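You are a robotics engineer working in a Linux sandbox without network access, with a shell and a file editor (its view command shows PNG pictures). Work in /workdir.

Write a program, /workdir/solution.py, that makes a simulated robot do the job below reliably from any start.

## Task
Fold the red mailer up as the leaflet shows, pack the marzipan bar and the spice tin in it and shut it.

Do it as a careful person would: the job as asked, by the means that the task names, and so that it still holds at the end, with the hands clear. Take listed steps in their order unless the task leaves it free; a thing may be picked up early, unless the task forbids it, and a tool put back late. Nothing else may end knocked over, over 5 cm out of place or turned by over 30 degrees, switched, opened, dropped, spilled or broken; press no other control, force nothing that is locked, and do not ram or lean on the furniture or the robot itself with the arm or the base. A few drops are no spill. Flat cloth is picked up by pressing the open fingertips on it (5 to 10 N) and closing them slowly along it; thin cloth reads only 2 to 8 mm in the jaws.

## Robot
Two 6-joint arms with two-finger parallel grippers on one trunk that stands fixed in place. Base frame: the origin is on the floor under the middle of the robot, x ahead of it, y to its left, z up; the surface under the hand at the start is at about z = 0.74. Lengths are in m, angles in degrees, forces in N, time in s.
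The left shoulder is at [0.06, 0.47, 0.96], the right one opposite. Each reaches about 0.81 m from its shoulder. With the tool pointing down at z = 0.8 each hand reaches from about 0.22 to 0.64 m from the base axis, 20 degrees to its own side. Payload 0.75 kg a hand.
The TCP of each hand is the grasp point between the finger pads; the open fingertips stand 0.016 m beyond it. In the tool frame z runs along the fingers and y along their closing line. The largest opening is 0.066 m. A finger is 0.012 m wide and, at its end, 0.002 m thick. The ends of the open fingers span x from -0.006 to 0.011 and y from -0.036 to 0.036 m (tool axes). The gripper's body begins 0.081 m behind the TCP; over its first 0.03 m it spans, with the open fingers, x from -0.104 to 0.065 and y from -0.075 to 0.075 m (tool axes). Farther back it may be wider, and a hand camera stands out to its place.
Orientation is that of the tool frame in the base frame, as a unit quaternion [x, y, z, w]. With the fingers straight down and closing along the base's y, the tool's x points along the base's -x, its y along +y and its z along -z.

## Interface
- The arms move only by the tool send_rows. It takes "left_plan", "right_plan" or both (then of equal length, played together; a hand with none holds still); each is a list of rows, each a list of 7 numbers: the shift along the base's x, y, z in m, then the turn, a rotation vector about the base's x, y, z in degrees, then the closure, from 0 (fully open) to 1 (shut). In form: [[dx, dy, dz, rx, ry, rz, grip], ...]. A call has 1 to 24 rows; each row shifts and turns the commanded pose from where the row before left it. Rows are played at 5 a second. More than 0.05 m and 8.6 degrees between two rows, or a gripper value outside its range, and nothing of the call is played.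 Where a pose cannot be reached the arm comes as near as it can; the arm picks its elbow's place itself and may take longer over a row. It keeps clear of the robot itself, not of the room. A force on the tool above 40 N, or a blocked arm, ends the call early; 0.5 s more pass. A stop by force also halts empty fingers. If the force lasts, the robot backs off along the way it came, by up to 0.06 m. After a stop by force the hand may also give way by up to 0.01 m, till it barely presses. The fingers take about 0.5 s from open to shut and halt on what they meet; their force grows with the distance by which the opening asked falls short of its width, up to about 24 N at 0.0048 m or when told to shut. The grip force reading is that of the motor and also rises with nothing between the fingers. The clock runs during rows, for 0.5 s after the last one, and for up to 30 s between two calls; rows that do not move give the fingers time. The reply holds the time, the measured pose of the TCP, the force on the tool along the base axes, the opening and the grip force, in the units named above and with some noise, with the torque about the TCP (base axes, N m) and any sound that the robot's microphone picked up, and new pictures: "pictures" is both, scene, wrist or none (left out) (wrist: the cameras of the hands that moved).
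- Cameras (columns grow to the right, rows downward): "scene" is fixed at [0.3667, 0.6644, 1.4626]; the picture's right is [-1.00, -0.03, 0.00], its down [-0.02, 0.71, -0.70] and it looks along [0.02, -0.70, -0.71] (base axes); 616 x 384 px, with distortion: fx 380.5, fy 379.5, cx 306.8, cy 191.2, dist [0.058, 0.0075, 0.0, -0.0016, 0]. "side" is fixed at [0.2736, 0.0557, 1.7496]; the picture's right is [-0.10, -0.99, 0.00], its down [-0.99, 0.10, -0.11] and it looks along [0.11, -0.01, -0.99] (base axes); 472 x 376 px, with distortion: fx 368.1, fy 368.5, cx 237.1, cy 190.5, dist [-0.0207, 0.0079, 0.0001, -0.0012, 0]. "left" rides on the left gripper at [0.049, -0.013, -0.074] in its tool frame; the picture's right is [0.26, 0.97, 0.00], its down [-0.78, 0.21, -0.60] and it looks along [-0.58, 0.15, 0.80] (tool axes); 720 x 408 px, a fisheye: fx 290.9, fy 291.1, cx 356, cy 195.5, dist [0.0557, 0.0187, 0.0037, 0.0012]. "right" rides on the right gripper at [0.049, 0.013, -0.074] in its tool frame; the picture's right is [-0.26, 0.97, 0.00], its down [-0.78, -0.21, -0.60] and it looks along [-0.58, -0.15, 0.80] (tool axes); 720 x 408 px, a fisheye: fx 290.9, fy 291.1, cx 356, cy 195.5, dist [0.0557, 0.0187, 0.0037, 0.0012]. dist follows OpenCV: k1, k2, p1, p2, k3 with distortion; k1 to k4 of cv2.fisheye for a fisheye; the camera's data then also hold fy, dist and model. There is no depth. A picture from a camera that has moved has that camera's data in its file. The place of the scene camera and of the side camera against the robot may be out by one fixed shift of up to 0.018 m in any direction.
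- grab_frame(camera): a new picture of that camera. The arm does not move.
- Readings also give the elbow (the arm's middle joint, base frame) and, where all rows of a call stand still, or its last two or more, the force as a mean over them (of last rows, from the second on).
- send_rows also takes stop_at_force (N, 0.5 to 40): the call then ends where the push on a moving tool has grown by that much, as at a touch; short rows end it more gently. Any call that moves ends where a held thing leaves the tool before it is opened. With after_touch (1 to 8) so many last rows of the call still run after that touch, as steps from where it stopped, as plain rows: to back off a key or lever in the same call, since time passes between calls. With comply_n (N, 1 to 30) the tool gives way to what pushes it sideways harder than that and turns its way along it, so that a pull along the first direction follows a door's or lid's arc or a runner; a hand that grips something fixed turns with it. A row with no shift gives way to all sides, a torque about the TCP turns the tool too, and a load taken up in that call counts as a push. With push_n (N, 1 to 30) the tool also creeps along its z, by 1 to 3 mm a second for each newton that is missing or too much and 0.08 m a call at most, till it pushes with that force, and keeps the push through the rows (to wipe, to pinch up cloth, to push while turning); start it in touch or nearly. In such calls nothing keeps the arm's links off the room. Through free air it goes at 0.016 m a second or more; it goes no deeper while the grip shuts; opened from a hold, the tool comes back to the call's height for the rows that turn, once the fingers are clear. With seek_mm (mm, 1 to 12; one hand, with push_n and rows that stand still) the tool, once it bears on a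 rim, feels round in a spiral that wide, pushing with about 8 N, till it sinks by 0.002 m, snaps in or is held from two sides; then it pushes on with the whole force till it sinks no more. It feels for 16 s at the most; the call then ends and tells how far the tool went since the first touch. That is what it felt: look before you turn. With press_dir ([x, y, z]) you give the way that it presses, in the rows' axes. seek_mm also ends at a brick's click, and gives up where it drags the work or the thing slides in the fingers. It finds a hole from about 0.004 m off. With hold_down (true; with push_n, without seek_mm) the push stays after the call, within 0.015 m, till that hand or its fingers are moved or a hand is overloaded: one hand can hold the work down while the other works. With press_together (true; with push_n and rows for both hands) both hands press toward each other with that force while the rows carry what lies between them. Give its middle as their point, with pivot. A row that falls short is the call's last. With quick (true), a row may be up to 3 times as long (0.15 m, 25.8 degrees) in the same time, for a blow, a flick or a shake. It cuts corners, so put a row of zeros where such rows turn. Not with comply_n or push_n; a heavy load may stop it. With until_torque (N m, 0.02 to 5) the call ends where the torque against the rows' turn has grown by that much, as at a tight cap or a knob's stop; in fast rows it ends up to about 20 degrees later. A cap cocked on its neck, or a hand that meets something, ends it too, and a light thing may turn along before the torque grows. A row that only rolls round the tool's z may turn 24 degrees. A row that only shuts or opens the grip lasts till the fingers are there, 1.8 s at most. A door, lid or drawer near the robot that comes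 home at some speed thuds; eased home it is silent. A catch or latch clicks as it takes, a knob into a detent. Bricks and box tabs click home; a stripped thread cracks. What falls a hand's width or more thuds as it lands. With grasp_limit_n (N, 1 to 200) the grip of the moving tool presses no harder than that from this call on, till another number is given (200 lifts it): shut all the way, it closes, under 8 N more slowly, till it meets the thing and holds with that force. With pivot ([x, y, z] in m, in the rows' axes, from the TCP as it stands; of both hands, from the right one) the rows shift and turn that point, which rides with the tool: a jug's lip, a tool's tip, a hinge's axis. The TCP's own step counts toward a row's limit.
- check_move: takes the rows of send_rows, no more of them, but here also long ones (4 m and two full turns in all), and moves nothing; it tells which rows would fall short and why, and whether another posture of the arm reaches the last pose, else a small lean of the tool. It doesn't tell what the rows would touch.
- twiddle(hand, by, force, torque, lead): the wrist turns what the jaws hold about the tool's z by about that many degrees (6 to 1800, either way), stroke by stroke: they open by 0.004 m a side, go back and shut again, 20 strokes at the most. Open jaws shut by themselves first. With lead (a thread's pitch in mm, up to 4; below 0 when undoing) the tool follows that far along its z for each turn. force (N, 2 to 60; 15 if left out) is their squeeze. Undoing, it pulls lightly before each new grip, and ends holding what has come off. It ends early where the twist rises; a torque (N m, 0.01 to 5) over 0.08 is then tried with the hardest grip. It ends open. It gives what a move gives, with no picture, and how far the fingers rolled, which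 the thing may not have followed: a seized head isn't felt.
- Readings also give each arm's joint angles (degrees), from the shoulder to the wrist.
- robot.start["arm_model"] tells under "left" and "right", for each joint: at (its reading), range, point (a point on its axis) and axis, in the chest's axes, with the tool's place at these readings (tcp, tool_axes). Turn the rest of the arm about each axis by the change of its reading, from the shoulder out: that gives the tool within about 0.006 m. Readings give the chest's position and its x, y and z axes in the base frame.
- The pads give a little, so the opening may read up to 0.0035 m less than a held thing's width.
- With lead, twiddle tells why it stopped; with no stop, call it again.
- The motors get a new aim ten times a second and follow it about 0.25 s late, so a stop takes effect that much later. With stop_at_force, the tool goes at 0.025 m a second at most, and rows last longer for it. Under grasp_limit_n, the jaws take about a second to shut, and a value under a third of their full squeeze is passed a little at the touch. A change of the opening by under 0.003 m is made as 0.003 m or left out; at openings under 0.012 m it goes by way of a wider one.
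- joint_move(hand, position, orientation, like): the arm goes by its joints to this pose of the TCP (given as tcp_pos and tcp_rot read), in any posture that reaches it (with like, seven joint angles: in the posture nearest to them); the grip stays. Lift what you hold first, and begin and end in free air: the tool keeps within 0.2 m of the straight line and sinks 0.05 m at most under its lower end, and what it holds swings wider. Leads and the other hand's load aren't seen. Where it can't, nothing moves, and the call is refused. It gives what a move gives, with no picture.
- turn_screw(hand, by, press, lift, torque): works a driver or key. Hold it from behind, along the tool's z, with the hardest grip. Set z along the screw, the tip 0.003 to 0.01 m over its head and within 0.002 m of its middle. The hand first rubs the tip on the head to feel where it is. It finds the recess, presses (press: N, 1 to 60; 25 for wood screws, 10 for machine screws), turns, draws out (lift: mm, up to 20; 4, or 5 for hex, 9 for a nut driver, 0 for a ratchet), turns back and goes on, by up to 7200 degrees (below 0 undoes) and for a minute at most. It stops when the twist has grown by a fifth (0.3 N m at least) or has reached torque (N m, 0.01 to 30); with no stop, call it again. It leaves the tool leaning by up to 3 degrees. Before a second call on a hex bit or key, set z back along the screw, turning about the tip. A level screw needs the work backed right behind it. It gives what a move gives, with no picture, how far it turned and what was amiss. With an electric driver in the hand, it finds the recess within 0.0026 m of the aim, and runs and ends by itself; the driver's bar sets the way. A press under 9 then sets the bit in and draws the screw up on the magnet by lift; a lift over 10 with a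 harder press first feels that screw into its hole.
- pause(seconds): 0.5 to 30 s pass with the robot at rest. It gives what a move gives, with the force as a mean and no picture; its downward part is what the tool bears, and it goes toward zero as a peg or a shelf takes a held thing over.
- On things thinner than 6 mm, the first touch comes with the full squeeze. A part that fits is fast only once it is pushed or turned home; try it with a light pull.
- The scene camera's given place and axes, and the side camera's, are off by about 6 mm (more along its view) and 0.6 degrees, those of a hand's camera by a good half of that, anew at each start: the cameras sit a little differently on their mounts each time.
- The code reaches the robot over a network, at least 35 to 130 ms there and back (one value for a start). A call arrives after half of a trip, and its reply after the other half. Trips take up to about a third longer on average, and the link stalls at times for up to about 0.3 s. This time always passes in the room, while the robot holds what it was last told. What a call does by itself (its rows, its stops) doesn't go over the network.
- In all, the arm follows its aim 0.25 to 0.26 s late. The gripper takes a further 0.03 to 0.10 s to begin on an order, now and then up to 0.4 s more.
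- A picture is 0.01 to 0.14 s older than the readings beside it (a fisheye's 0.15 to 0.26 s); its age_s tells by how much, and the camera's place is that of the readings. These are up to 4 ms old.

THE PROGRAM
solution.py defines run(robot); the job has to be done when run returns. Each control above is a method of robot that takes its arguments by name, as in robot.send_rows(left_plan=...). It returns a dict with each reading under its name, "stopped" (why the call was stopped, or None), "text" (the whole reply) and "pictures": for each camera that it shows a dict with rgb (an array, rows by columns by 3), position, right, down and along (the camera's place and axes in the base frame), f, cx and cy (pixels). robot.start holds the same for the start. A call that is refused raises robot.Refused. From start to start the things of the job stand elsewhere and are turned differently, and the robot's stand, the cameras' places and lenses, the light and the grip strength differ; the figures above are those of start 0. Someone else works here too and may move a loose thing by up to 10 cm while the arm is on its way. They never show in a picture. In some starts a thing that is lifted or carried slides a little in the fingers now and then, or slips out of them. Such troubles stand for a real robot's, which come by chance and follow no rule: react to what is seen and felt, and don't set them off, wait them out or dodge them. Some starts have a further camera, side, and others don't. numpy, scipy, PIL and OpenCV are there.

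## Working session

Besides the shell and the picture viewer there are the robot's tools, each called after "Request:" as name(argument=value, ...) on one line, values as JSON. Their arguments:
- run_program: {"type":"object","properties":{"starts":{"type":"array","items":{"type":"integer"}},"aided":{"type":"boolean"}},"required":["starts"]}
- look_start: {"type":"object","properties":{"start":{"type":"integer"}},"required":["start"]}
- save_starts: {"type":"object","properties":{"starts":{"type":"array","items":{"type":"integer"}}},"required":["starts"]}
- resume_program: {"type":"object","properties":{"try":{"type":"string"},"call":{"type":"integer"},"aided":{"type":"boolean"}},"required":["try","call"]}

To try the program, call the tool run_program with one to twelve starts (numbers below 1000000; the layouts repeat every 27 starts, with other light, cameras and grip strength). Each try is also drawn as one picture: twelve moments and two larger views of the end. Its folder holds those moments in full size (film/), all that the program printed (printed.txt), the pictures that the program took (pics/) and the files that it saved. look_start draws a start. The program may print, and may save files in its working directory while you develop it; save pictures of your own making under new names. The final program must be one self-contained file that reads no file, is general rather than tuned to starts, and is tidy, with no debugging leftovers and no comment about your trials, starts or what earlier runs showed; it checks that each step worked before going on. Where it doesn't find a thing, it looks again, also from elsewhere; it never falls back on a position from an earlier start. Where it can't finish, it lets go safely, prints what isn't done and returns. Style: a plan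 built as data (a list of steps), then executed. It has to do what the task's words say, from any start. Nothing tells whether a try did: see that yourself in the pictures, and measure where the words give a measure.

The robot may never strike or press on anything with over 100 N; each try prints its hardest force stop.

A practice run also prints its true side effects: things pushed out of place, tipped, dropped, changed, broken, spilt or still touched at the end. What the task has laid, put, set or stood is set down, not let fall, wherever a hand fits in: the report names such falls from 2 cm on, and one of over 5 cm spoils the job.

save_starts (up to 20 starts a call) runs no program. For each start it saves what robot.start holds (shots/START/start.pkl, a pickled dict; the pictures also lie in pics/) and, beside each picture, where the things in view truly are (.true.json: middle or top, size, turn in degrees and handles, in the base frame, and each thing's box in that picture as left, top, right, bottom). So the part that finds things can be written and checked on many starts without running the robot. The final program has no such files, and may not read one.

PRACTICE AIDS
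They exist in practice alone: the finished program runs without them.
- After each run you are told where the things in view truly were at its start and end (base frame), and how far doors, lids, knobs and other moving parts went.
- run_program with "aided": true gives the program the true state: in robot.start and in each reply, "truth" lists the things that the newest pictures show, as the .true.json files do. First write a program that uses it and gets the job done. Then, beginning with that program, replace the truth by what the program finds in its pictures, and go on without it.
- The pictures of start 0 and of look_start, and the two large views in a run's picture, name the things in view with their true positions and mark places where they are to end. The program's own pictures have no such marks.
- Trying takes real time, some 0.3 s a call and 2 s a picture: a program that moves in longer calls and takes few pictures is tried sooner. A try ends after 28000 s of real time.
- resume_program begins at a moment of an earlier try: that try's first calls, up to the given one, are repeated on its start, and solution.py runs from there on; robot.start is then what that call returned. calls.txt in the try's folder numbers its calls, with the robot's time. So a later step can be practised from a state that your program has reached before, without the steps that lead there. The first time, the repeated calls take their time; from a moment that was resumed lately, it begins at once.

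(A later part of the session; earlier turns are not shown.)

Request:
run_program(starts=[13,14,15,17,18,19,21,22], aided=true)

```text
start 13: the program ran to its end; ended at 1614 s after 651 calls; force stops 0; side effects: none; picture: runs/056_start13/film.png
truly, at the start (base frame, m): red mailer middle [0.301, -0.014, 0.741], turned -105.0 degrees; marzipan bar middle [0.452, 0.33, 0.749], turned -2.0 degrees; red mailer inside top [0.305, -0.015, 0.743], turned -105.0 degrees; spice tin middle [0.315, -0.372, 0.749], turned -132.0 degrees; red mailer right back ear middle [0.355, -0.152, 0.741], turned to 0.0 degrees (shut 90.0, open 0.0); red mailer right lid wing middle [0.443, -0.164, 0.741], turned to 0.0 degrees (shut 90.0, open 0.0); red mailer left outer wall middle [0.334, 0.112, 0.741], turned to -0.0 degrees (shut 90.0, open 0.0); red mailer left wall top middle [0.343, 0.146, 0.741], turned to 0.0 degrees (shut 90.0, open 0.0); red mailer left back ear middle [0.415, 0.081, 0.741], turned to 0.0 degrees (shut 90.0, open 0.0); red mailer left inner wall middle [0.351, 0.179, 0.741], turned to 0.0 degrees (shut 90.0, open 0.0); red mailer back wall middle [0.387, -0.036, 0.741], turned to -0.0 degrees (shut 90.0, open 0.0); red mailer lid middle [0.47, -0.058, 0.741], turned to -0.0 degrees (shut 90.0, open 0.0); red mailer right outer wall middle [0.269, -0.14, 0.741], turned to -0.0 degrees (shut 90.0, open 0.0); red mailer left front ear middle [0.248, 0.124, 0.741], turned to -0.0 degrees (shut 90.0, open 0.0); red mailer right wall top middle [0.26, -0.173, 0.741], turned to 0.0 degrees (shut 90.0, open 0.0); red mailer right inner wall middle [0.251, -0.206, 0.741], turned to 0.0 degrees (shut 90.0, open 0.0)
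truly, at the end (base frame, m): red mailer middle [0.497, 0.073, 0.811], turned -91.0 degrees; marzipan bar middle [0.305, 0.374, 0.749], turned -90.0 degrees; red mailer inside top [0.497, 0.073, 0.807], turned -91.0 degrees; spice tin middle [0.301, -0.378, 0.749], turned -90.0 degrees; red mailer left wall top middle [0.518, 0.235, 0.808], turned to 23.3 degrees (shut 90.0, open 0.0); red mailer left outer wall middle [0.507, 0.202, 0.81], turned to 15.5 degrees (shut 90.0, open 0.0); red mailer left inner wall middle [0.542, 0.26, 0.803], turned to 4.3 degrees (shut 90.0, open 0.0); red mailer left front ear middle [0.535, 0.165, 0.837], turned to 95.2 degrees (shut 90.0, open 0.0); red mailer left back ear middle [0.522, 0.165, 0.773], turned to 95.8 degrees (shut 90.0, open 0.0); red mailer left lid wing middle [0.599, 0.181, 0.765], turned to 12.7 degrees (shut 90.0, open 0.0); red mailer front wall middle [0.539, 0.073, 0.861], turned to 88.6 degrees (shut 90.0, open 0.0); red mailer back wall middle [0.516, 0.073, 0.749], turned to 88.0 degrees (shut 90.0, open 0.0); red mailer lid middle [0.598, 0.072, 0.76], turned to 33.4 degrees (shut 90.0, open 0.0); red mailer right outer wall middle [0.526, -0.026, 0.805], turned to 89.6 degrees (shut 90.0, open 0.0); red mailer right front ear middle [0.531, -0.022, 0.837], turned to 89.5 degrees (shut 90.0, open 0.0); red mailer right inner wall middle [0.527, -0.019, 0.805], turned to 94.9 degrees (shut 90.0, open 0.0)
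truly, parts that move: red mailer right back ear turns from 90 (shut) to 0 (open) degrees: 0 at the start, -10.6 to 162.3 on the way, 89.5 at the end; red mailer right lid wing turns from 90 (shut) to 0 (open) degrees: 0 at the start, 0 to 0.5 on the way, 0.5 at the end; red mailer left outer wall turns from 90 (shut) to 0 (open) degrees: -0 at the start, -0.1 to 38.3 on the way, 15.5 at the end; red mailer left wall top turns from 90 (shut) to 0 (open) degrees: 0 at the start, 0 to 48.4 on the way, 23.3 at the end; red mailer left back ear turns from 90 (shut) to 0 (open) degrees: 0 at the start, -24.4 to 163.8 on the way, 95.8 at the end; red mailer left inner wall turns from 90 (shut) to 0 (open) degrees: 0 at the start, -0.1 to 16.5 on the way, 4.3 at the end; red mailer back wall turns from 90 (shut) to 0 (open) degrees: -0 at the start, -0 to 146.6 on the way, 88 at the end; red mailer lid turns from 90 (shut) to 0 (open) degrees: -0 at the start, -4.6 to 73.4 on the way, 33.4 at the end
roll the right side in and lock it: a move was cut short (stopped in row 3 (right hand): the held thing left the tool; the commanded pose is now the measured one)
bend the left side at its top: the mailer is not where it was; the mailer cannot be made out
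bend the left side at its top: the mailer is not where it was; the mailer cannot be made out
bend the left side at its top: the mailer is not where it was; the mailer cannot be made out
bend the left side at its top: the mailer is not where it was; the mailer cannot be made out
bend the left side at its top: the mailer is not where it was; the mailer cannot be made out
Not done: bend the left side at its top, roll the left side in and lock it, pack the spice tin, pack the marzipan bar, fold the left wing in, fold the right wing in, bend the tuck flap, shut the lid

start 14: the program ran to its end; ended at 1249 s after 586 calls; force stops 0; side effects: none; picture: runs/056_start14/film.png
truly, at the start (base frame, m): red mailer middle [0.346, 0.02, 0.741], turned -58.0 degrees; marzipan bar middle [0.318, 0.303, 0.749], turned 18.0 degrees; red mailer inside top [0.349, 0.022, 0.743], turned -58.0 degrees; spice tin middle [0.349, -0.389, 0.749], turned -175.0 degrees; red mailer left outer wall middle [0.276, 0.13, 0.741], turned to -0.0 degrees (shut 90.0, open 0.0); red mailer left front ear middle [0.209, 0.075, 0.741], turned to -0.0 degrees (shut 90.0, open 0.0); red mailer left wall top middle [0.258, 0.16, 0.741], turned to 0.0 degrees (shut 90.0, open 0.0); red mailer left inner wall middle [0.24, 0.189, 0.741], turned to 0.0 degrees (shut 90.0, open 0.0); red mailer right front ear middle [0.337, -0.127, 0.741], turned to -0.0 degrees (shut 90.0, open 0.0); red mailer front wall middle [0.272, -0.027, 0.741], turned to 0.0 degrees (shut 90.0, open 0.0); red mailer left back ear middle [0.355, 0.168, 0.741], turned to 0.0 degrees (shut 90.0, open 0.0); red mailer back wall middle [0.42, 0.067, 0.741], turned to -0.0 degrees (shut 90.0, open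 0.0); red mailer right outer wall middle [0.415, -0.09, 0.741], turned to -0.0 degrees (shut 90.0, open 0.0); red mailer right wall top middle [0.434, -0.119, 0.741], turned to 0.0 degrees (shut 90.0, open 0.0); red mailer left lid wing middle [0.435, 0.207, 0.741], turned to 0.0 degrees (shut 90.0, open 0.0); red mailer right inner wall middle [0.452, -0.148, 0.741], turned to 0.0 degrees (shut 90.0, open 0.0)
truly, at the end (base frame, m): red mailer middle [0.58, -0.168, 0.741], turned -34.0 degrees; marzipan bar middle [0.3, 0.374, 0.749], turned -90.0 degrees; red mailer inside top [0.583, -0.165, 0.743], turned -34.0 degrees; spice tin middle [0.296, -0.377, 0.749], turned -89.0 degrees; red mailer tuck flap middle [0.574, -0.178, 0.925], turned to 1.9 degrees (shut 90.0, open 0.0); red mailer front wall middle [0.548, -0.216, 0.773], turned to 88.0 degrees (shut 90.0, open 0.0); red mailer lid middle [0.597, -0.144, 0.853], turned to 28.5 degrees (shut 90.0, open 0.0); red mailer left lid wing middle [0.505, -0.084, 0.852], turned to 5.8 degrees (shut 90.0, open 0.0); red mailer left front ear middle [0.485, -0.143, 0.772], turned to 93.3 degrees (shut 90.0, open 0.0); red mailer left inner wall middle [0.423, -0.061, 0.779], turned to 1.7 degrees (shut 90.0, open 0.0); red mailer right wall top middle [0.659, -0.222, 0.805], turned to 86.2 degrees (shut 90.0, open 0.0); red mailer right front ear middle [0.641, -0.249, 0.772], turned to 89.5 degrees (shut 90.0, open 0.0); red mailer left back ear middle [0.522, -0.09, 0.771], turned to 95.3 degrees (shut 90.0, open 0.0); red mailer right lid wing middle [0.688, -0.206, 0.853], turned to -1.1 degrees (shut 90.0, open 0.0); red mailer left outer wall middle [0.474, -0.096, 0.75], turned to 15.9 degrees (shut 90.0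, open 0.0); red mailer right inner wall middle [0.656, -0.22, 0.774], turned to 93.1 degrees (shut 90.0, open 0.0)
truly, parts that move: red mailer left outer wall turns from 90 (shut) to 0 (open) degrees: -0 at the start, -0 to 46.4 on the way, 15.9 at the end; red mailer left front ear turns from 90 (shut) to 0 (open) degrees: -0 at the start, -16.2 to 165.5 on the way, 93.3 at the end; red mailer left wall top turns from 90 (shut) to 0 (open) degrees: 0 at the start, 0 to 38.3 on the way, 15.5 at the end; red mailer left inner wall turns from 90 (shut) to 0 (open) degrees: 0 at the start, -0.1 to 15.5 on the way, 1.7 at the end; red mailer right front ear turns from 90 (shut) to 0 (open) degrees: -0 at the start, -16.2 to 160.7 on the way, 89.5 at the end; red mailer front wall turns from 90 (shut) to 0 (open) degrees: 0 at the start, 0 to 142.4 on the way, 88 at the end; red mailer left back ear turns from 90 (shut) to 0 (open) degrees: 0 at the start, -22.7 to 163.9 on the way, 95.3 at the end; red mailer back wall turns from 90 (shut) to 0 (open) degrees: -0 at the start, -0 to 145.9 on the way, 90.4 at the end
bend the left side at its top: the mailer is not where it was
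bend the left side at its top: the mailer is not where it was
bend the left side at its top: the mailer is not where it was
bend the left side at its top: the mailer is not where it was
bend the left side at its top: a finger has not come down on the spot to be held
Not done: bend the left side at its top, roll the left side in and lock it, pack the spice tin, pack the marzipan bar, fold the left wing in, fold the right wing in, bend the tuck flap, shut the lid

start 15: the program ran to its end; ended at 1622 s after 666 calls; force stops 0; side effects: none; picture: runs/056_start15/film.png
truly, at the start (base frame, m): red mailer middle [0.325, -0.026, 0.741], turned -73.0 degrees; marzipan bar middle [0.407, 0.351, 0.749], turned -23.0 degrees; red mailer inside top [0.329, -0.025, 0.743], turned -73.0 degrees; spice tin middle [0.48, -0.256, 0.749], turned -130.0 degrees; red mailer left wall top middle [0.278, 0.132, 0.741], turned to 0.0 degrees (shut 90.0, open 0.0); red mailer left inner wall middle [0.268, 0.164, 0.741], turned to 0.0 degrees (shut 90.0, open 0.0); red mailer left outer wall middle [0.288, 0.098, 0.741], turned to -0.0 degrees (shut 90.0, open 0.0); red mailer left back ear middle [0.374, 0.113, 0.741], turned to 0.0 degrees (shut 90.0, open 0.0); red mailer right outer wall middle [0.362, -0.151, 0.741], turned to -0.0 degrees (shut 90.0, open 0.0); red mailer right front ear middle [0.276, -0.166, 0.741], turned to -0.0 degrees (shut 90.0, open 0.0); red mailer left front ear middle [0.208, 0.064, 0.741], turned to -0.0 degrees (shut 90.0, open 0.0); red mailer right wall top middle [0.372, -0.184, 0.741], turned to 0.0 degrees (shut 90.0, open 0.0); red mailer left lid wing middle [0.461, 0.129, 0.741], turned to 0.0 degrees (shut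 90.0, open 0.0); red mailer right inner wall middle [0.382, -0.217, 0.741], turned to 0.0 degrees (shut 90.0, open 0.0); red mailer front wall middle [0.241, -0.051, 0.741], turned to 0.0 degrees (shut 90.0, open 0.0); red mailer right back ear middle [0.442, -0.117, 0.741], turned to 0.0 degrees (shut 90.0, open 0.0)
truly, at the end (base frame, m): red mailer middle [0.497, 0.075, 0.824], turned -94.0 degrees; marzipan bar middle [0.292, 0.377, 0.749], turned -91.0 degrees; red mailer inside top [0.496, 0.075, 0.82], turned -94.0 degrees; spice tin middle [0.295, -0.375, 0.749], turned -90.0 degrees; red mailer left wall top middle [0.525, 0.235, 0.814], turned to 23.2 degrees (shut 90.0, open 0.0); red mailer left outer wall middle [0.513, 0.203, 0.82], turned to 15.9 degrees (shut 90.0, open 0.0); red mailer left inner wall middle [0.547, 0.259, 0.802], turned to 4.7 degrees (shut 90.0, open 0.0); red mailer left back ear middle [0.513, 0.168, 0.78], turned to 93.6 degrees (shut 90.0, open 0.0); red mailer left front ear middle [0.546, 0.166, 0.836], turned to 91.7 degrees (shut 90.0, open 0.0); red mailer left lid wing middle [0.583, 0.179, 0.748], turned to 16.7 degrees (shut 90.0, open 0.0); red mailer back wall middle [0.494, 0.075, 0.758], turned to 88.2 degrees (shut 90.0, open 0.0); red mailer front wall middle [0.553, 0.071, 0.857], turned to 88.5 degrees (shut 90.0, open 0.0); red mailer right outer wall middle [0.517, -0.025, 0.808], turned to 89.6 degrees (shut 90.0, open 0.0); red mailer lid middle [0.575, 0.07, 0.741], turned to 32.9 degrees (shut 90.0, open 0.0); red mailer right front ear middle [0.533, -0.023, 0.836], turned to 89.5 degrees (shut 90.0, open 0.0); red mailer right inner wall middle [0.518, -0.018, 0.807], turned to 95.9 degrees (shut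 90.0, open 0.0)
truly, parts that move: red mailer left wall top turns from 90 (shut) to 0 (open) degrees: 0 at the start, 0 to 48 on the way, 23.2 at the end; red mailer left inner wall turns from 90 (shut) to 0 (open) degrees: 0 at the start, -0.1 to 17.3 on the way, 4.7 at the end; red mailer left outer wall turns from 90 (shut) to 0 (open) degrees: -0 at the start, -0 to 38.9 on the way, 15.9 at the end; red mailer left back ear turns from 90 (shut) to 0 (open) degrees: 0 at the start, -22.4 to 162.9 on the way, 93.6 at the end; red mailer right outer wall turns from 90 (shut) to 0 (open) degrees: -0 at the start, -0.1 to 90.4 on the way, 89.6 at the end; red mailer right front ear turns from 90 (shut) to 0 (open) degrees: -0 at the start, -16.7 to 160.5 on the way, 89.5 at the end; red mailer left front ear turns from 90 (shut) to 0 (open) degrees: -0 at the start, -16.7 to 167.8 on the way, 91.7 at the end; red mailer right wall top turns from 90 (shut) to 0 (open) degrees: 0 at the start, 0 to 110.3 on the way, 83.4 at the end
roll the right side in and lock it: a move was cut short (stopped in row 3 (right hand): the held thing left the tool; the commanded pose is now the measured one)
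bend the left side at its top: the mailer is not where it was; the mailer cannot be made out
bend the left side at its top: the mailer is not where it was; the mailer cannot be made out
bend the left side at its top: the mailer is not where it was; the mailer cannot be made out
bend the left side at its top: the mailer is not where it was; the mailer cannot be made out
bend the left side at its top: the mailer is not where it was; the mailer cannot be made out
Not done: bend the left side at its top, roll the left side in and lock it, pack the spice tin, pack the marzipan bar, fold the left wing in, fold the right wing in, bend the tuck flap, shut the lid

start 17: the program ran to its end; ended at 1518 s after 595 calls; force stops 0; side effects: none; picture: runs/056_start17/film.png
truly, at the start (base frame, m): red mailer middle [0.338, 0.022, 0.741], turned -118.0 degrees; marzipan bar middle [0.302, 0.323, 0.749], turned -22.0 degrees; red mailer inside top [0.342, 0.02, 0.743], turned -118.0 degrees; spice tin middle [0.471, -0.23, 0.749], turned -178.0 degrees; red mailer right back ear middle [0.358, -0.124, 0.741], turned to 0.0 degrees (shut 90.0, open 0.0); red mailer right lid wing middle [0.44, -0.158, 0.741], turned to 0.0 degrees (shut 90.0, open 0.0); red mailer right wall top middle [0.26, -0.123, 0.741], turned to 0.0 degrees (shut 90.0, open 0.0); red mailer right outer wall middle [0.277, -0.092, 0.741], turned to -0.0 degrees (shut 90.0, open 0.0); red mailer right inner wall middle [0.244, -0.153, 0.741], turned to 0.0 degrees (shut 90.0, open 0.0); red mailer back wall middle [0.416, -0.019, 0.741], turned to -0.0 degrees (shut 90.0, open 0.0); red mailer lid middle [0.492, -0.06, 0.741], turned to -0.0 degrees (shut 90.0, open 0.0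); red mailer left front ear middle [0.319, 0.169, 0.741], turned to -0.0 degrees (shut 90.0, open 0.0); red mailer left inner wall middle [0.432, 0.198, 0.741], turned to 0.0 degrees (shut 90.0, open 0.0); red mailer left wall top middle [0.416, 0.167, 0.741], turned to 0.0 degrees (shut 90.0, open 0.0); red mailer tuck flap middle [0.565, -0.099, 0.741], turned to -0.0 degrees (shut 90.0, open 0.0); red mailer left outer wall middle [0.4, 0.137, 0.741], turned to -0.0 degrees (shut 90.0, open 0.0)
truly, at the end (base frame, m): red mailer middle [0.475, 0.075, 0.798], turned -87.0 degrees; marzipan bar middle [0.302, 0.375, 0.749], turned -90.0 degrees; red mailer inside top [0.477, 0.075, 0.794], turned -87.0 degrees; spice tin middle [0.303, -0.374, 0.749], turned -89.0 degrees; red mailer left wall top middle [0.485, 0.237, 0.799], turned to 24.9 degrees (shut 90.0, open 0.0); red mailer left inner wall middle [0.508, 0.263, 0.799], turned to 5.1 degrees (shut 90.0, open 0.0); red mailer left outer wall middle [0.477, 0.204, 0.798], turned to 15.0 degrees (shut 90.0, open 0.0); red mailer left front ear middle [0.5, 0.167, 0.831], turned to 97.9 degrees (shut 90.0, open 0.0); red mailer left back ear middle [0.502, 0.168, 0.766], turned to 96.5 degrees (shut 90.0, open 0.0); red mailer left lid wing middle [0.578, 0.19, 0.776], turned to 13.8 degrees (shut 90.0, open 0.0); red mailer front wall middle [0.504, 0.076, 0.856], turned to 88.9 degrees (shut 90.0, open 0.0); red mailer back wall middle [0.509, 0.076, 0.741], turned to 88.0 degrees (shut 90.0, open 0.0); red mailer lid middle [0.586, 0.08, 0.771], turned to 32.8 degrees (shut 90.0, open 0.0); red mailer right front ear middle [0.51, -0.019, 0.831], turned to 89.5 degrees (shut 90.0, open 0.0); red mailer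 right outer wall middle [0.512, -0.022, 0.799], turned to 89.6 degrees (shut 90.0, open 0.0); red mailer right inner wall middle [0.513, -0.015, 0.799], turned to 95.2 degrees (shut 90.0, open 0.0)
truly, parts that move: red mailer right back ear turns from 90 (shut) to 0 (open) degrees: 0 at the start, -9.7 to 162.1 on the way, 89.5 at the end; red mailer right lid wing turns from 90 (shut) to 0 (open) degrees: 0 at the start, 0 to 0.5 on the way, 0.5 at the end; red mailer right wall top turns from 90 (shut) to 0 (open) degrees: 0 at the start, 0 to 97.9 on the way, 84.1 at the end; red mailer right outer wall turns from 90 (shut) to 0 (open) degrees: -0 at the start, -0.1 to 90.6 on the way, 89.6 at the end; red mailer right inner wall turns from 90 (shut) to 0 (open) degrees: 0 at the start, 0 to 111.7 on the way, 95.2 at the end; red mailer back wall turns from 90 (shut) to 0 (open) degrees: -0 at the start, -0 to 146 on the way, 88 at the end; red mailer lid turns from 90 (shut) to 0 (open) degrees: -0 at the start, -3.6 to 74.2 on the way, 32.8 at the end; red mailer left front ear turns from 90 (shut) to 0 (open) degrees: -0 at the start, -12.5 to 169.3 on the way, 97.9 at the end
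bend the left side at its top: the mailer is not where it was; the mailer cannot be made out
bend the left side at its top: the mailer is not where it was; the mailer cannot be made out
bend the left side at its top: the mailer is not where it was; the mailer cannot be made out
bend the left side at its top: the mailer is not where it was; the mailer cannot be made out
bend the left side at its top: the mailer is not where it was; the mailer cannot be made out
Not done: bend the left side at its top, roll the left side in and lock it, pack the spice tin, pack the marzipan bar, fold the left wing in, fold the right wing in, bend the tuck flap, shut the lid

start 18: the program ran to its end; ended at 1204 s after 600 calls; force stops 0; side effects: none; picture: runs/056_start18/film.png
truly, at the start (base frame, m): red mailer middle [0.303, 0.017, 0.741], turned -110.0 degrees; marzipan bar middle [0.46, 0.365, 0.749], turned 30.0 degrees; red mailer inside top [0.307, 0.015, 0.743], turned -110.0 degrees; spice tin middle [0.329, -0.312, 0.749], turned -165.0 degrees; red mailer left inner wall middle [0.372, 0.204, 0.741], turned to 0.0 degrees (shut 90.0, open 0.0); red mailer left wall top middle [0.36, 0.171, 0.741], turned to 0.0 degrees (shut 90.0, open 0.0); red mailer left outer wall middle [0.348, 0.139, 0.741], turned to -0.0 degrees (shut 90.0, open 0.0); red mailer left back ear middle [0.426, 0.099, 0.741], turned to 0.0 degrees (shut 90.0, open 0.0); red mailer right back ear middle [0.344, -0.126, 0.741], turned to 0.0 degrees (shut 90.0, open 0.0); red mailer right lid wing middle [0.43, -0.147, 0.741], turned to 0.0 degrees (shut 90.0, open 0.0); red mailer left front ear middle [0.263, 0.159, 0.741], turned to -0.0 degrees (shut 90.0, open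 0.0); red mailer right wall top middle [0.247, -0.138, 0.741], turned to 0.0 degrees (shut 90.0, open 0.0); red mailer right outer wall middle [0.259, -0.106, 0.741], turned to -0.0 degrees (shut 90.0, open 0.0); red mailer right inner wall middle [0.235, -0.171, 0.741], turned to 0.0 degrees (shut 90.0, open 0.0); red mailer left lid wing middle [0.505, 0.06, 0.741], turned to 0.0 degrees (shut 90.0, open 0.0); red mailer lid middle [0.467, -0.043, 0.741], turned to -0.0 degrees (shut 90.0, open 0.0)
truly, at the end (base frame, m): red mailer middle [0.62, -0.005, 0.741], turned -87.0 degrees; marzipan bar middle [0.294, 0.376, 0.749], turned 90.0 degrees; red mailer inside top [0.624, -0.005, 0.743], turned -87.0 degrees; spice tin middle [0.3, -0.377, 0.749], turned -90.0 degrees; red mailer right front ear middle [0.592, -0.101, 0.772], turned to 89.5 degrees (shut 90.0, open 0.0); red mailer left front ear middle [0.583, 0.086, 0.772], turned to 95.7 degrees (shut 90.0, open 0.0); red mailer left inner wall middle [0.611, 0.184, 0.78], turned to 3.5 degrees (shut 90.0, open 0.0); red mailer right wall top middle [0.624, -0.1, 0.805], turned to 83.0 degrees (shut 90.0, open 0.0); red mailer right lid wing middle [0.661, -0.113, 0.856], turned to -1.3 degrees (shut 90.0, open 0.0); red mailer left wall top middle [0.612, 0.157, 0.759], turned to 19.8 degrees (shut 90.0, open 0.0); red mailer left lid wing middle [0.66, 0.105, 0.859], turned to -27.1 degrees (shut 90.0, open 0.0); red mailer right outer wall middle [0.624, -0.103, 0.773], turned to 89.6 degrees (shut 90.0, open 0.0); red mailer right inner wall middle [0.624, -0.096, 0.774], turned to 96.3 degrees (shut 90.0, open 0.0); red mailer tuck flap middle [0.623, -0.005, 0.931], turned to 0.6 degrees (shut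 90.0, open 0.0); red mailer left outer wall middle [0.614, 0.124, 0.749], turned to 14.6 degrees (shut 90.0, open 0.0); red mailer front wall middle [0.563, -0.007, 0.773], turned to 88.6 degrees (shut 90.0, open 0.0)
truly, parts that move: red mailer left inner wall turns from 90 (shut) to 0 (open) degrees: 0 at the start, -0.1 to 16.2 on the way, 3.5 at the end; red mailer left wall top turns from 90 (shut) to 0 (open) degrees: 0 at the start, 0 to 43.5 on the way, 19.8 at the end; red mailer left outer wall turns from 90 (shut) to 0 (open) degrees: -0 at the start, -0.1 to 41.1 on the way, 14.6 at the end; red mailer left back ear turns from 90 (shut) to 0 (open) degrees: 0 at the start, -22.5 to 164.3 on the way, 96 at the end; red mailer right back ear turns from 90 (shut) to 0 (open) degrees: 0 at the start, -9.3 to 160.6 on the way, 89.5 at the end; red mailer right lid wing turns from 90 (shut) to 0 (open) degrees: 0 at the start, -10.4 to 0.5 on the way, -1.3 at the end; red mailer left front ear turns from 90 (shut) to 0 (open) degrees: -0 at the start, -16.9 to 165.2 on the way, 95.7 at the end; red mailer right wall top turns from 90 (shut) to 0 (open) degrees: 0 at the start, 0 to 106.2 on the way, 83 at the end
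bend the right side at its top: a finger has not come down on the spot to be held
bend the left side at its top: the mailer is not where it was
bend the left side at its top: the mailer is not where it was
bend the left side at its top: the mailer is not where it was
bend the left side at its top: a finger has not come down on the spot to be held
bend the left side at its top: a finger has not come down on the spot to be held
Not done: bend the left side at its top, roll the left side in and lock it, pack the spice tin, pack the marzipan bar, fold the left wing in, fold the right wing in, bend the tuck flap, shut the lid

start 19: the program ran to its end; ended at 1496 s after 604 calls; force stops 0; side effects: none; picture: runs/056_start19/film.png
truly, at the start (base frame, m): red mailer middle [0.322, 0.05, 0.741], turned -81.0 degrees; marzipan bar middle [0.379, 0.379, 0.749], turned -18.0 degrees; red mailer inside top [0.326, 0.05, 0.743], turned -81.0 degrees; spice tin middle [0.38, -0.367, 0.749], turned -171.0 degrees; red mailer left back ear middle [0.388, 0.182, 0.741], turned to 0.0 degrees (shut 90.0, open 0.0); red mailer left outer wall middle [0.301, 0.178, 0.741], turned to -0.0 degrees (shut 90.0, open 0.0); red mailer left wall top middle [0.296, 0.212, 0.741], turned to 0.0 degrees (shut 90.0, open 0.0); red mailer left lid wing middle [0.477, 0.186, 0.741], turned to 0.0 degrees (shut 90.0, open 0.0); red mailer left inner wall middle [0.29, 0.246, 0.741], turned to 0.0 degrees (shut 90.0, open 0.0); red mailer back wall middle [0.409, 0.063, 0.741], turned to -0.0 degrees (shut 90.0, open 0.0); red mailer left front ear middle [0.217, 0.154, 0.741], turned to -0.0 degrees (shut 90.0, open 0.0); red mailer lid middle [0.494, 0.077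, 0.741], turned to -0.0 degrees (shut 90.0, open 0.0); red mailer front wall middle [0.235, 0.036, 0.741], turned to 0.0 degrees (shut 90.0, open 0.0); red mailer tuck flap middle [0.576, 0.09, 0.741], turned to -0.0 degrees (shut 90.0, open 0.0); red mailer right front ear middle [0.255, -0.083, 0.741], turned to -0.0 degrees (shut 90.0, open 0.0); red mailer right back ear middle [0.426, -0.055, 0.741], turned to 0.0 degrees (shut 90.0, open 0.0)
truly, at the end (base frame, m): red mailer middle [0.475, 0.068, 0.798], turned -86.0 degrees; marzipan bar middle [0.299, 0.372, 0.749], turned -91.0 degrees; red mailer inside top [0.477, 0.068, 0.794], turned -86.0 degrees; spice tin middle [0.294, -0.379, 0.749], turned -91.0 degrees; red mailer left wall top middle [0.482, 0.231, 0.799], turned to 24.3 degrees (shut 90.0, open 0.0); red mailer left inner wall middle [0.504, 0.257, 0.799], turned to 5.4 degrees (shut 90.0, open 0.0); red mailer left outer wall middle [0.474, 0.197, 0.798], turned to 14.6 degrees (shut 90.0, open 0.0); red mailer left front ear middle [0.498, 0.162, 0.831], turned to 96.2 degrees (shut 90.0, open 0.0); red mailer left back ear middle [0.501, 0.162, 0.766], turned to 95.3 degrees (shut 90.0, open 0.0); red mailer left lid wing middle [0.576, 0.185, 0.776], turned to 13.9 degrees (shut 90.0, open 0.0); red mailer front wall middle [0.504, 0.07, 0.856], turned to 89.2 degrees (shut 90.0, open 0.0); red mailer back wall middle [0.509, 0.07, 0.741], turned to 88.1 degrees (shut 90.0, open 0.0); red mailer lid middle [0.586, 0.076, 0.771], turned to 32.6 degrees (shut 90.0, open 0.0); red mailer right front ear middle [0.511, -0.025, 0.831], turned to 89.5 degrees (shut 90.0, open 0.0); red mailer right outer wall middle [0.514, -0.028, 0.799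], turned to 89.6 degrees (shut 90.0, open 0.0); red mailer right inner wall middle [0.514, -0.021, 0.799], turned to 94.0 degrees (shut 90.0, open 0.0)
truly, parts that move: red mailer left back ear turns from 90 (shut) to 0 (open) degrees: 0 at the start, -22.7 to 163.4 on the way, 95.3 at the end; red mailer left outer wall turns from 90 (shut) to 0 (open) degrees: -0 at the start, -0 to 36.7 on the way, 14.6 at the end; red mailer left wall top turns from 90 (shut) to 0 (open) degrees: 0 at the start, 0 to 50.1 on the way, 24.3 at the end; red mailer left lid wing turns from 90 (shut) to 0 (open) degrees: 0 at the start, 0 to 36.5 on the way, 13.9 at the end; red mailer left inner wall turns from 90 (shut) to 0 (open) degrees: 0 at the start, -0.1 to 17.6 on the way, 5.4 at the end; red mailer back wall turns from 90 (shut) to 0 (open) degrees: -0 at the start, -0 to 145.9 on the way, 88.1 at the end; red mailer left front ear turns from 90 (shut) to 0 (open) degrees: -0 at the start, -19.8 to 166.9 on the way, 96.2 at the end; red mailer lid turns from 90 (shut) to 0 (open) degrees: -0 at the start, -4.3 to 74.5 on the way, 32.6 at the end
bend the left side at its top: the mailer is not where it was; the mailer cannot be made out
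bend the left side at its top: the mailer is not where it was; the mailer cannot be made out
bend the left side at its top: the mailer is not where it was; the mailer cannot be made out
bend the left side at its top: the mailer is not where it was; the mailer cannot be made out
bend the left side at its top: the mailer is not where it was; the mailer cannot be made out
Not done: bend the left side at its top, roll the left side in and lock it, pack the spice tin, pack the marzipan bar, fold the left wing in, fold the right wing in, bend the tuck flap, shut the lid

start 21: the program ran to its end; ended at 1471 s after 602 calls; force stops 0; side effects: none; picture: runs/056_start21/film.png
truly, at the start (base frame, m): red mailer middle [0.318, 0.035, 0.741], turned -93.0 degrees; marzipan bar middle [0.519, 0.273, 0.749], turned 11.0 degrees; red mailer inside top [0.322, 0.034, 0.743], turned -93.0 degrees; spice tin middle [0.44, -0.331, 0.749], turned 166.0 degrees; red mailer left back ear middle [0.41, 0.151, 0.741], turned to 0.0 degrees (shut 90.0, open 0.0); red mailer left outer wall middle [0.323, 0.164, 0.741], turned to -0.0 degrees (shut 90.0, open 0.0); red mailer left wall top middle [0.325, 0.199, 0.741], turned to 0.0 degrees (shut 90.0, open 0.0); red mailer left inner wall middle [0.326, 0.234, 0.741], turned to 0.0 degrees (shut 90.0, open 0.0); red mailer left lid wing middle [0.497, 0.137, 0.741], turned to 0.0 degrees (shut 90.0, open 0.0); red mailer right outer wall middle [0.312, -0.095, 0.741], turned to -0.0 degrees (shut 90.0, open 0.0); red mailer back wall middle [0.406, 0.031, 0.741], turned to -0.0 degrees (shut 90.0, open 0.0); red mailer right wall top middle [0.31, -0.13, 0.741], turned to 0.0 degrees (shut 90.0,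 open 0.0); red mailer left front ear middle [0.236, 0.158, 0.741], turned to -0.0 degrees (shut 90.0, open 0.0); red mailer right back ear middle [0.399, -0.089, 0.741], turned to 0.0 degrees (shut 90.0, open 0.0); red mailer right inner wall middle [0.309, -0.164, 0.741], turned to 0.0 degrees (shut 90.0, open 0.0); red mailer right front ear middle [0.226, -0.081, 0.741], turned to -0.0 degrees (shut 90.0, open 0.0)
truly, at the end (base frame, m): red mailer middle [0.452, 0.028, 0.811], turned -88.0 degrees; marzipan bar middle [0.303, 0.375, 0.749], turned 90.0 degrees; red mailer inside top [0.453, 0.028, 0.807], turned -88.0 degrees; spice tin middle [0.302, -0.375, 0.749], turned 89.0 degrees; red mailer left inner wall middle [0.488, 0.217, 0.803], turned to 1.3 degrees (shut 90.0, open 0.0); red mailer left wall top middle [0.467, 0.19, 0.807], turned to 21.5 degrees (shut 90.0, open 0.0); red mailer left outer wall middle [0.457, 0.157, 0.809], turned to 17.6 degrees (shut 90.0, open 0.0); red mailer left front ear middle [0.486, 0.121, 0.837], turned to 96.4 degrees (shut 90.0, open 0.0); red mailer left back ear middle [0.473, 0.121, 0.773], turned to 96.1 degrees (shut 90.0, open 0.0); red mailer left lid wing middle [0.551, 0.141, 0.761], turned to 14.6 degrees (shut 90.0, open 0.0); red mailer right outer wall middle [0.487, -0.069, 0.805], turned to 89.6 degrees (shut 90.0, open 0.0); red mailer right front ear middle [0.492, -0.066, 0.837], turned to 89.5 degrees (shut 90.0, open 0.0); red mailer right inner wall middle [0.488, -0.062, 0.805], turned to 98.4 degrees (shut 90.0, open 0.0); red mailer right back ear middle [0.479, -0.066, 0.773], turned to 89.5 degrees (shut 90.0, open 0.0); red mailer right wall top middle [0.518, -0.065, 0.799], turned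 to 80.8 degrees (shut 90.0, open 0.0); red mailer front wall middle [0.494, 0.029, 0.862], turned to 87.8 degrees (shut 90.0, open 0.0)
truly, parts that move: red mailer left back ear turns from 90 (shut) to 0 (open) degrees: 0 at the start, -22.2 to 164.2 on the way, 96.1 at the end; red mailer left outer wall turns from 90 (shut) to 0 (open) degrees: -0 at the start, -0.1 to 41.8 on the way, 17.6 at the end; red mailer left wall top turns from 90 (shut) to 0 (open) degrees: 0 at the start, 0 to 45 on the way, 21.5 at the end; red mailer left inner wall turns from 90 (shut) to 0 (open) degrees: 0 at the start, -0.1 to 15 on the way, 1.3 at the end; red mailer left lid wing turns from 90 (shut) to 0 (open) degrees: 0 at the start, 0 to 36.9 on the way, 14.6 at the end; red mailer right outer wall turns from 90 (shut) to 0 (open) degrees: -0 at the start, -0.1 to 90.4 on the way, 89.6 at the end; red mailer back wall turns from 90 (shut) to 0 (open) degrees: -0 at the start, -0 to 145.8 on the way, 88.2 at the end; red mailer right wall top turns from 90 (shut) to 0 (open) degrees: 0 at the start, 0 to 107.5 on the way, 80.8 at the end
bend the left side at its top: the mailer is not where it was; the mailer cannot be made out
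bend the left side at its top: the mailer is not where it was; the mailer cannot be made out
bend the left side at its top: the mailer is not where it was; the mailer cannot be made out
bend the left side at its top: the mailer is not where it was; the mailer cannot be made out
bend the left side at its top: the mailer is not where it was; the mailer cannot be made out
Not done: bend the left side at its top, roll the left side in and lock it, pack the spice tin, pack the marzipan bar, fold the left wing in, fold the right wing in, bend the tuck flap, shut the lid

start 22: the program ran to its end; ended at 1589 s after 648 calls; force stops 0; side effects: none; picture: runs/056_start22/film.png
truly, at the start (base frame, m): red mailer middle [0.34, 0.001, 0.741], turned -57.0 degrees; marzipan bar middle [0.338, 0.316, 0.749], turned -46.0 degrees; red mailer inside top [0.344, 0.004, 0.743], turned -57.0 degrees; spice tin middle [0.447, -0.291, 0.749], turned -159.0 degrees; red mailer right front ear middle [0.332, -0.146, 0.741], turned to -0.0 degrees (shut 90.0, open 0.0); red mailer right outer wall middle [0.411, -0.108, 0.741], turned to -0.0 degrees (shut 90.0, open 0.0); red mailer right wall top middle [0.429, -0.137, 0.741], turned to 0.0 degrees (shut 90.0, open 0.0); red mailer front wall middle [0.266, -0.046, 0.741], turned to 0.0 degrees (shut 90.0, open 0.0); red mailer right inner wall middle [0.448, -0.166, 0.741], turned to 0.0 degrees (shut 90.0, open 0.0); red mailer right back ear middle [0.478, -0.053, 0.741], turned to 0.0 degrees (shut 90.0, open 0.0); red mailer left back ear middle [0.348, 0.149, 0.741], turned to 0.0 degrees (shut 90.0, open 0.0); red mailer left outer wall middle [0.27, 0.111, 0.741], turned to -0.0 degrees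 (shut 90.0, open 0.0); red mailer left wall top middle [0.251, 0.14, 0.741], turned to 0.0 degrees (shut 90.0, open 0.0); red mailer left inner wall middle [0.232, 0.169, 0.741], turned to 0.0 degrees (shut 90.0, open 0.0); red mailer back wall middle [0.414, 0.049, 0.741], turned to -0.0 degrees (shut 90.0, open 0.0); red mailer left lid wing middle [0.428, 0.189, 0.741], turned to 0.0 degrees (shut 90.0, open 0.0)
truly, at the end (base frame, m): red mailer middle [0.477, 0.059, 0.814], turned -91.0 degrees; marzipan bar middle [0.3, 0.373, 0.749], turned -90.0 degrees; red mailer inside top [0.478, 0.059, 0.81], turned -91.0 degrees; spice tin middle [0.297, -0.377, 0.749], turned -91.0 degrees; red mailer left wall top middle [0.499, 0.22, 0.81], turned to 24.1 degrees (shut 90.0, open 0.0); red mailer left inner wall middle [0.522, 0.245, 0.804], turned to 3.5 degrees (shut 90.0, open 0.0); red mailer left outer wall middle [0.488, 0.188, 0.812], turned to 14.9 degrees (shut 90.0, open 0.0); red mailer left front ear middle [0.517, 0.151, 0.838], turned to 94.5 degrees (shut 90.0, open 0.0); red mailer left back ear middle [0.501, 0.151, 0.775], turned to 95.3 degrees (shut 90.0, open 0.0); red mailer left lid wing middle [0.578, 0.166, 0.761], turned to 14.8 degrees (shut 90.0, open 0.0); red mailer front wall middle [0.522, 0.058, 0.862], turned to 88.5 degrees (shut 90.0, open 0.0); red mailer back wall middle [0.493, 0.059, 0.75], turned to 88.0 degrees (shut 90.0, open 0.0); red mailer right outer wall middle [0.506, -0.04, 0.806], turned to 89.6 degrees (shut 90.0, open 0.0); red mailer right inner wall middle [0.507, -0.033, 0.806], turned to 97.9 degrees (shut 90.0, open 0.0); red mailer right back ear middle [0.497, -0.037, 0.775], turned to 89.5 degrees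 (shut 90.0, open 0.0); red mailer right wall top middle [0.537, -0.038, 0.798], turned to 81.4 degrees (shut 90.0, open 0.0)
truly, parts that move: red mailer right front ear turns from 90 (shut) to 0 (open) degrees: -0 at the start, -12.3 to 160.8 on the way, 89.5 at the end; red mailer right outer wall turns from 90 (shut) to 0 (open) degrees: -0 at the start, -0.1 to 90.6 on the way, 89.6 at the end; red mailer right wall top turns from 90 (shut) to 0 (open) degrees: 0 at the start, 0 to 106.8 on the way, 81.4 at the end; red mailer front wall turns from 90 (shut) to 0 (open) degrees: 0 at the start, 0 to 140.9 on the way, 88.5 at the end; red mailer right inner wall turns from 90 (shut) to 0 (open) degrees: 0 at the start, 0 to 111.8 on the way, 97.9 at the end; red mailer right back ear turns from 90 (shut) to 0 (open) degrees: 0 at the start, -8.2 to 162.9 on the way, 89.5 at the end; red mailer left back ear turns from 90 (shut) to 0 (open) degrees: 0 at the start, -20.8 to 163 on the way, 95.3 at the end; red mailer left outer wall turns from 90 (shut) to 0 (open) degrees: -0 at the start, -0 to 37.9 on the way, 14.9 at the end
bend the right side at its top: a finger has not come down on the spot to be held
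bend the left side at its top: the mailer is not where it was; the mailer cannot be made out
bend the left side at its top: the mailer is not where it was; the mailer cannot be made out
bend the left side at its top: the mailer is not where it was; the mailer cannot be made out
bend the left side at its top: the mailer is not where it was; the mailer cannot be made out
bend the left side at its top: the mailer is not where it was; the mailer cannot be made out
Not done: bend the left side at its top, roll the left side in and lock it, pack the spice tin, pack the marzipan bar, fold the left wing in, fold the right wing in, bend the tuck flap, shut the lid
```

```bash
cd /workdir && cut -c1-210 runs/056_start19/log.txt | head -80
```

```text
STEP 0 find the blank call 0 t 0.0
  cal [(207, 6), (171, 2), (230, 3), (198, 2), (155, 2), (206, 0), (152, 7), (98, 0)] place [324.7 53.7 9.6] err [2.7 3.7 0.6] t0 
STEP 1 set the spice tin aside call 14 t 18.4
    item 16 spice [384.5 -363.7 10.1] err [4.5 3.3 1.1] 
    item 18 spice [386.5 -363.5 8.2] err [6.5 3.5 -0.8] 
    item 22 spice [386.4 -362.8 9.3] err [6.4 4.2 0.4] 
    held 26 w 52.6 [0.0 0.0 5.0] [0.0 0.0 0.0] err [5.8 4.7 -0.0] 0
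    item 31 spice [300.0 -376.5 89.2] err [6.0 2.5 0.2] 
STEP 2 set the marzipan bar aside call 31 t 53.7
    item 34 marzi [379.5 385.0 -22.5] err [0.5 6.0 -4.5] 
    item 36 marzi [377.0 383.0 -18.8] err [-2.0 4.0 -0.8] 
    item 39 marzi [376.3 383.0 -17.2] err [-2.7 4.0 0.8] 
    held 43 w 44.6 [3.0 0.0 5.0] [0.0 0.0 0.0] err [0.1 2.7 -1.6] 0
    item 48 marzi [299.3 376.5 90.3] err [0.3 4.5 1.4] 
STEP 3 raise the back wall call 48 t 82.0
  survey 65 place [347.1 5.3 5.2] err [4.1 3.3 0.2] t0 
  survey 109 place [347.7 8.9 5.0] err [3.7 2.9 0.0] t0 B=50/? lid=1/? Lw=15/15
STEP 4 fold the back wall up call 109 t 184.7
  survey 132 place [473.6 -2.8 16.1] err [3.6 4.2 0.1] t0 B=45/?
  survey 175 place [474.9 -1.5 16.2] err [3.9 3.5 0.2] t0 B=86/? lid=-1/? Lbe=-10/-9 Rbe=-10/-9
STEP 5 fold the front wall up call 175 t 306.1
    fit False 81 63 [475.7 8.8 16.3]
  glance 189 [0.0 0.0 0.0] place [474.9 -1.5 16.2] err [2.9 3.5 0.2] t4 F=0/14 B=71/71
  survey 211 place [477.3 0.1 16.8] err [4.3 4.1 0.8] t0 F=85/? B=71/? Lfe=-8/-8 Rfe=-8/-8
STEP 6 fold the right ears in call 211 t 388.6
  survey 229 place [431.7 -1.3 6.3] err [3.7 4.7 0.3] t0 B=71/?
  survey 243 place [422.1 -1.3 1.1] err [4.1 3.7 0.1] t0 B=71/?
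  survey 280 place [423.0 -1.8 1.1] err [4.0 4.2 0.1] t0 F=73/? B=67/? Rfe=98/95 Rbe=89/95
STEP 7 fold the left ears in call 280 t 508.9
  survey 317 place [424.2 -0.3 1.1] err [4.2 3.7 0.1] t0 F=70/? B=67/? Lfe=98/99 Lbe=88/96
STEP 8 lift the right side call 317 t 582.7
  survey 331 place [410.7 0.8 0.4] err [4.7 3.8 0.4] t0 B=67/? Lbe=88/96
  survey 359 place [413.6 8.9 1.5] err [4.6 4.9 0.5] t0 F=71/? B=68/? Lbe=88/96 Rfe=98/94 Rbe=91/95 Ro=16/15 Rt=21/22 Ri=5/5
STEP 9 bend the right side at its top call 359 t 659.4
  survey 386 place [405.1 5.7 -1.7] err [4.1 3.7 0.3] t0 F=85/? B=69/? Lbe=89/96 Rfe=79/76 Rbe=93/95 Ro=10/9 Rt=63/61 Ri=2/6
STEP 10 stand both walls upright call 386 t 710.1
    renew 396 right [-0.5 -0.2 0.2 2.2 0.1 -2.9] -> [-0.2 -0.4 0.3 0.7 0.0 -0.7]
  survey 407 place [406.1 5.7 -1.6] err [4.1 4.7 0.4] t0 F=84/? B=87/? Lbe=89/96 Ro=11/10 Rt=63/60 Ri=2/6
STEP 11 roll the right side in and lock it call 407 t 765.0
   TEXT 438 heard: click, click
  survey 448 place [405.3 7.6 -0.9] err [4.3 4.6 0.1] t0 F=87/? B=88/? Rfe=96/90 Rbe=88/90 Ro=90/90 Rt=81/81 Ri=98/98
STEP 12 lift the left side call 448 t 828.9
  survey 474 place [406.5 3.9 -1.8] err [3.5 2.9 0.2] t0 F=88/? B=89/? Lfe=101/96 Lbe=98/96 Lo=15/15 Lt=24/24 Li=5/6
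STEP 13 bend the left side at its top call 474 t 886.4
    approach 478 33 131
    fit False 324 216 [539.6 50.2 4.7]
    fit False 324 216 [539.6 50.2 4.7]
    fit False 339 190 [539.1 52.5 4.8]
    fit False 339 190 [539.1 52.5 4.8]
    fit False 751 534 [539.2 60.1 4.6]
    fit False 700 524 [538.6 59.7 4.7]
    fit False 733 472 [538.8 57.5 4.7]
    fit False 692 488 [538.6 60.9 4.6]
    fit False 692 551 [539.3 57.6 4.6]
    fit False 702 546 [539.2 59.4 4.6]
    fit False 717 493 [538.9 57.7 4.7]
    fit False 712 473 [538.2 60.3 4.6]
  AMISS ['the mailer is not where it was', 'the mailer cannot be made out']
STEP 13 bend the left side at its top call 500 t 1013.2
    approach 504 2 164
    fit False 314 233 [539.7 53.5 4.7]
    fit False 314 233 [539.7 53.5 4.7]
    fit False 335 162 [539.0 57.5 4.7]
    fit False 335 162 [539.0 57.5 4.7]
    fit False 709 524 [539.0 64.4 4.6]
    fit False 706 542 [539.3 58.8 4.6]
    fit False 686 432 [538.8 63.7 4.6]
    fit False 696 392 [538.1 63.9 4.6]
    fit False 719 533 [539.0 60.3 4.6]
    fit False 684 545 [538.7 60.3 4.6]
    fit False 672 456 [539.2 61.4 4.6]
    fit False 682 462 [538.7 58.8 4.6]
  AMISS ['the mailer is not where it was', 'the mailer cannot be made out']
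STEP 13 bend the left side at its top call 526 t 1139.1
    approach 530 1 139
    fit False 370 255 [540.4 48.3 4.9]
    fit False 348 278 [539.7 49.2 4.7]
    fit False 344 218 [540.3 44.0 4.8]
    fit False 335 195 [539.1 55.9 4.6]
    fit False 714 523 [539.2 61.5 4.6]
```

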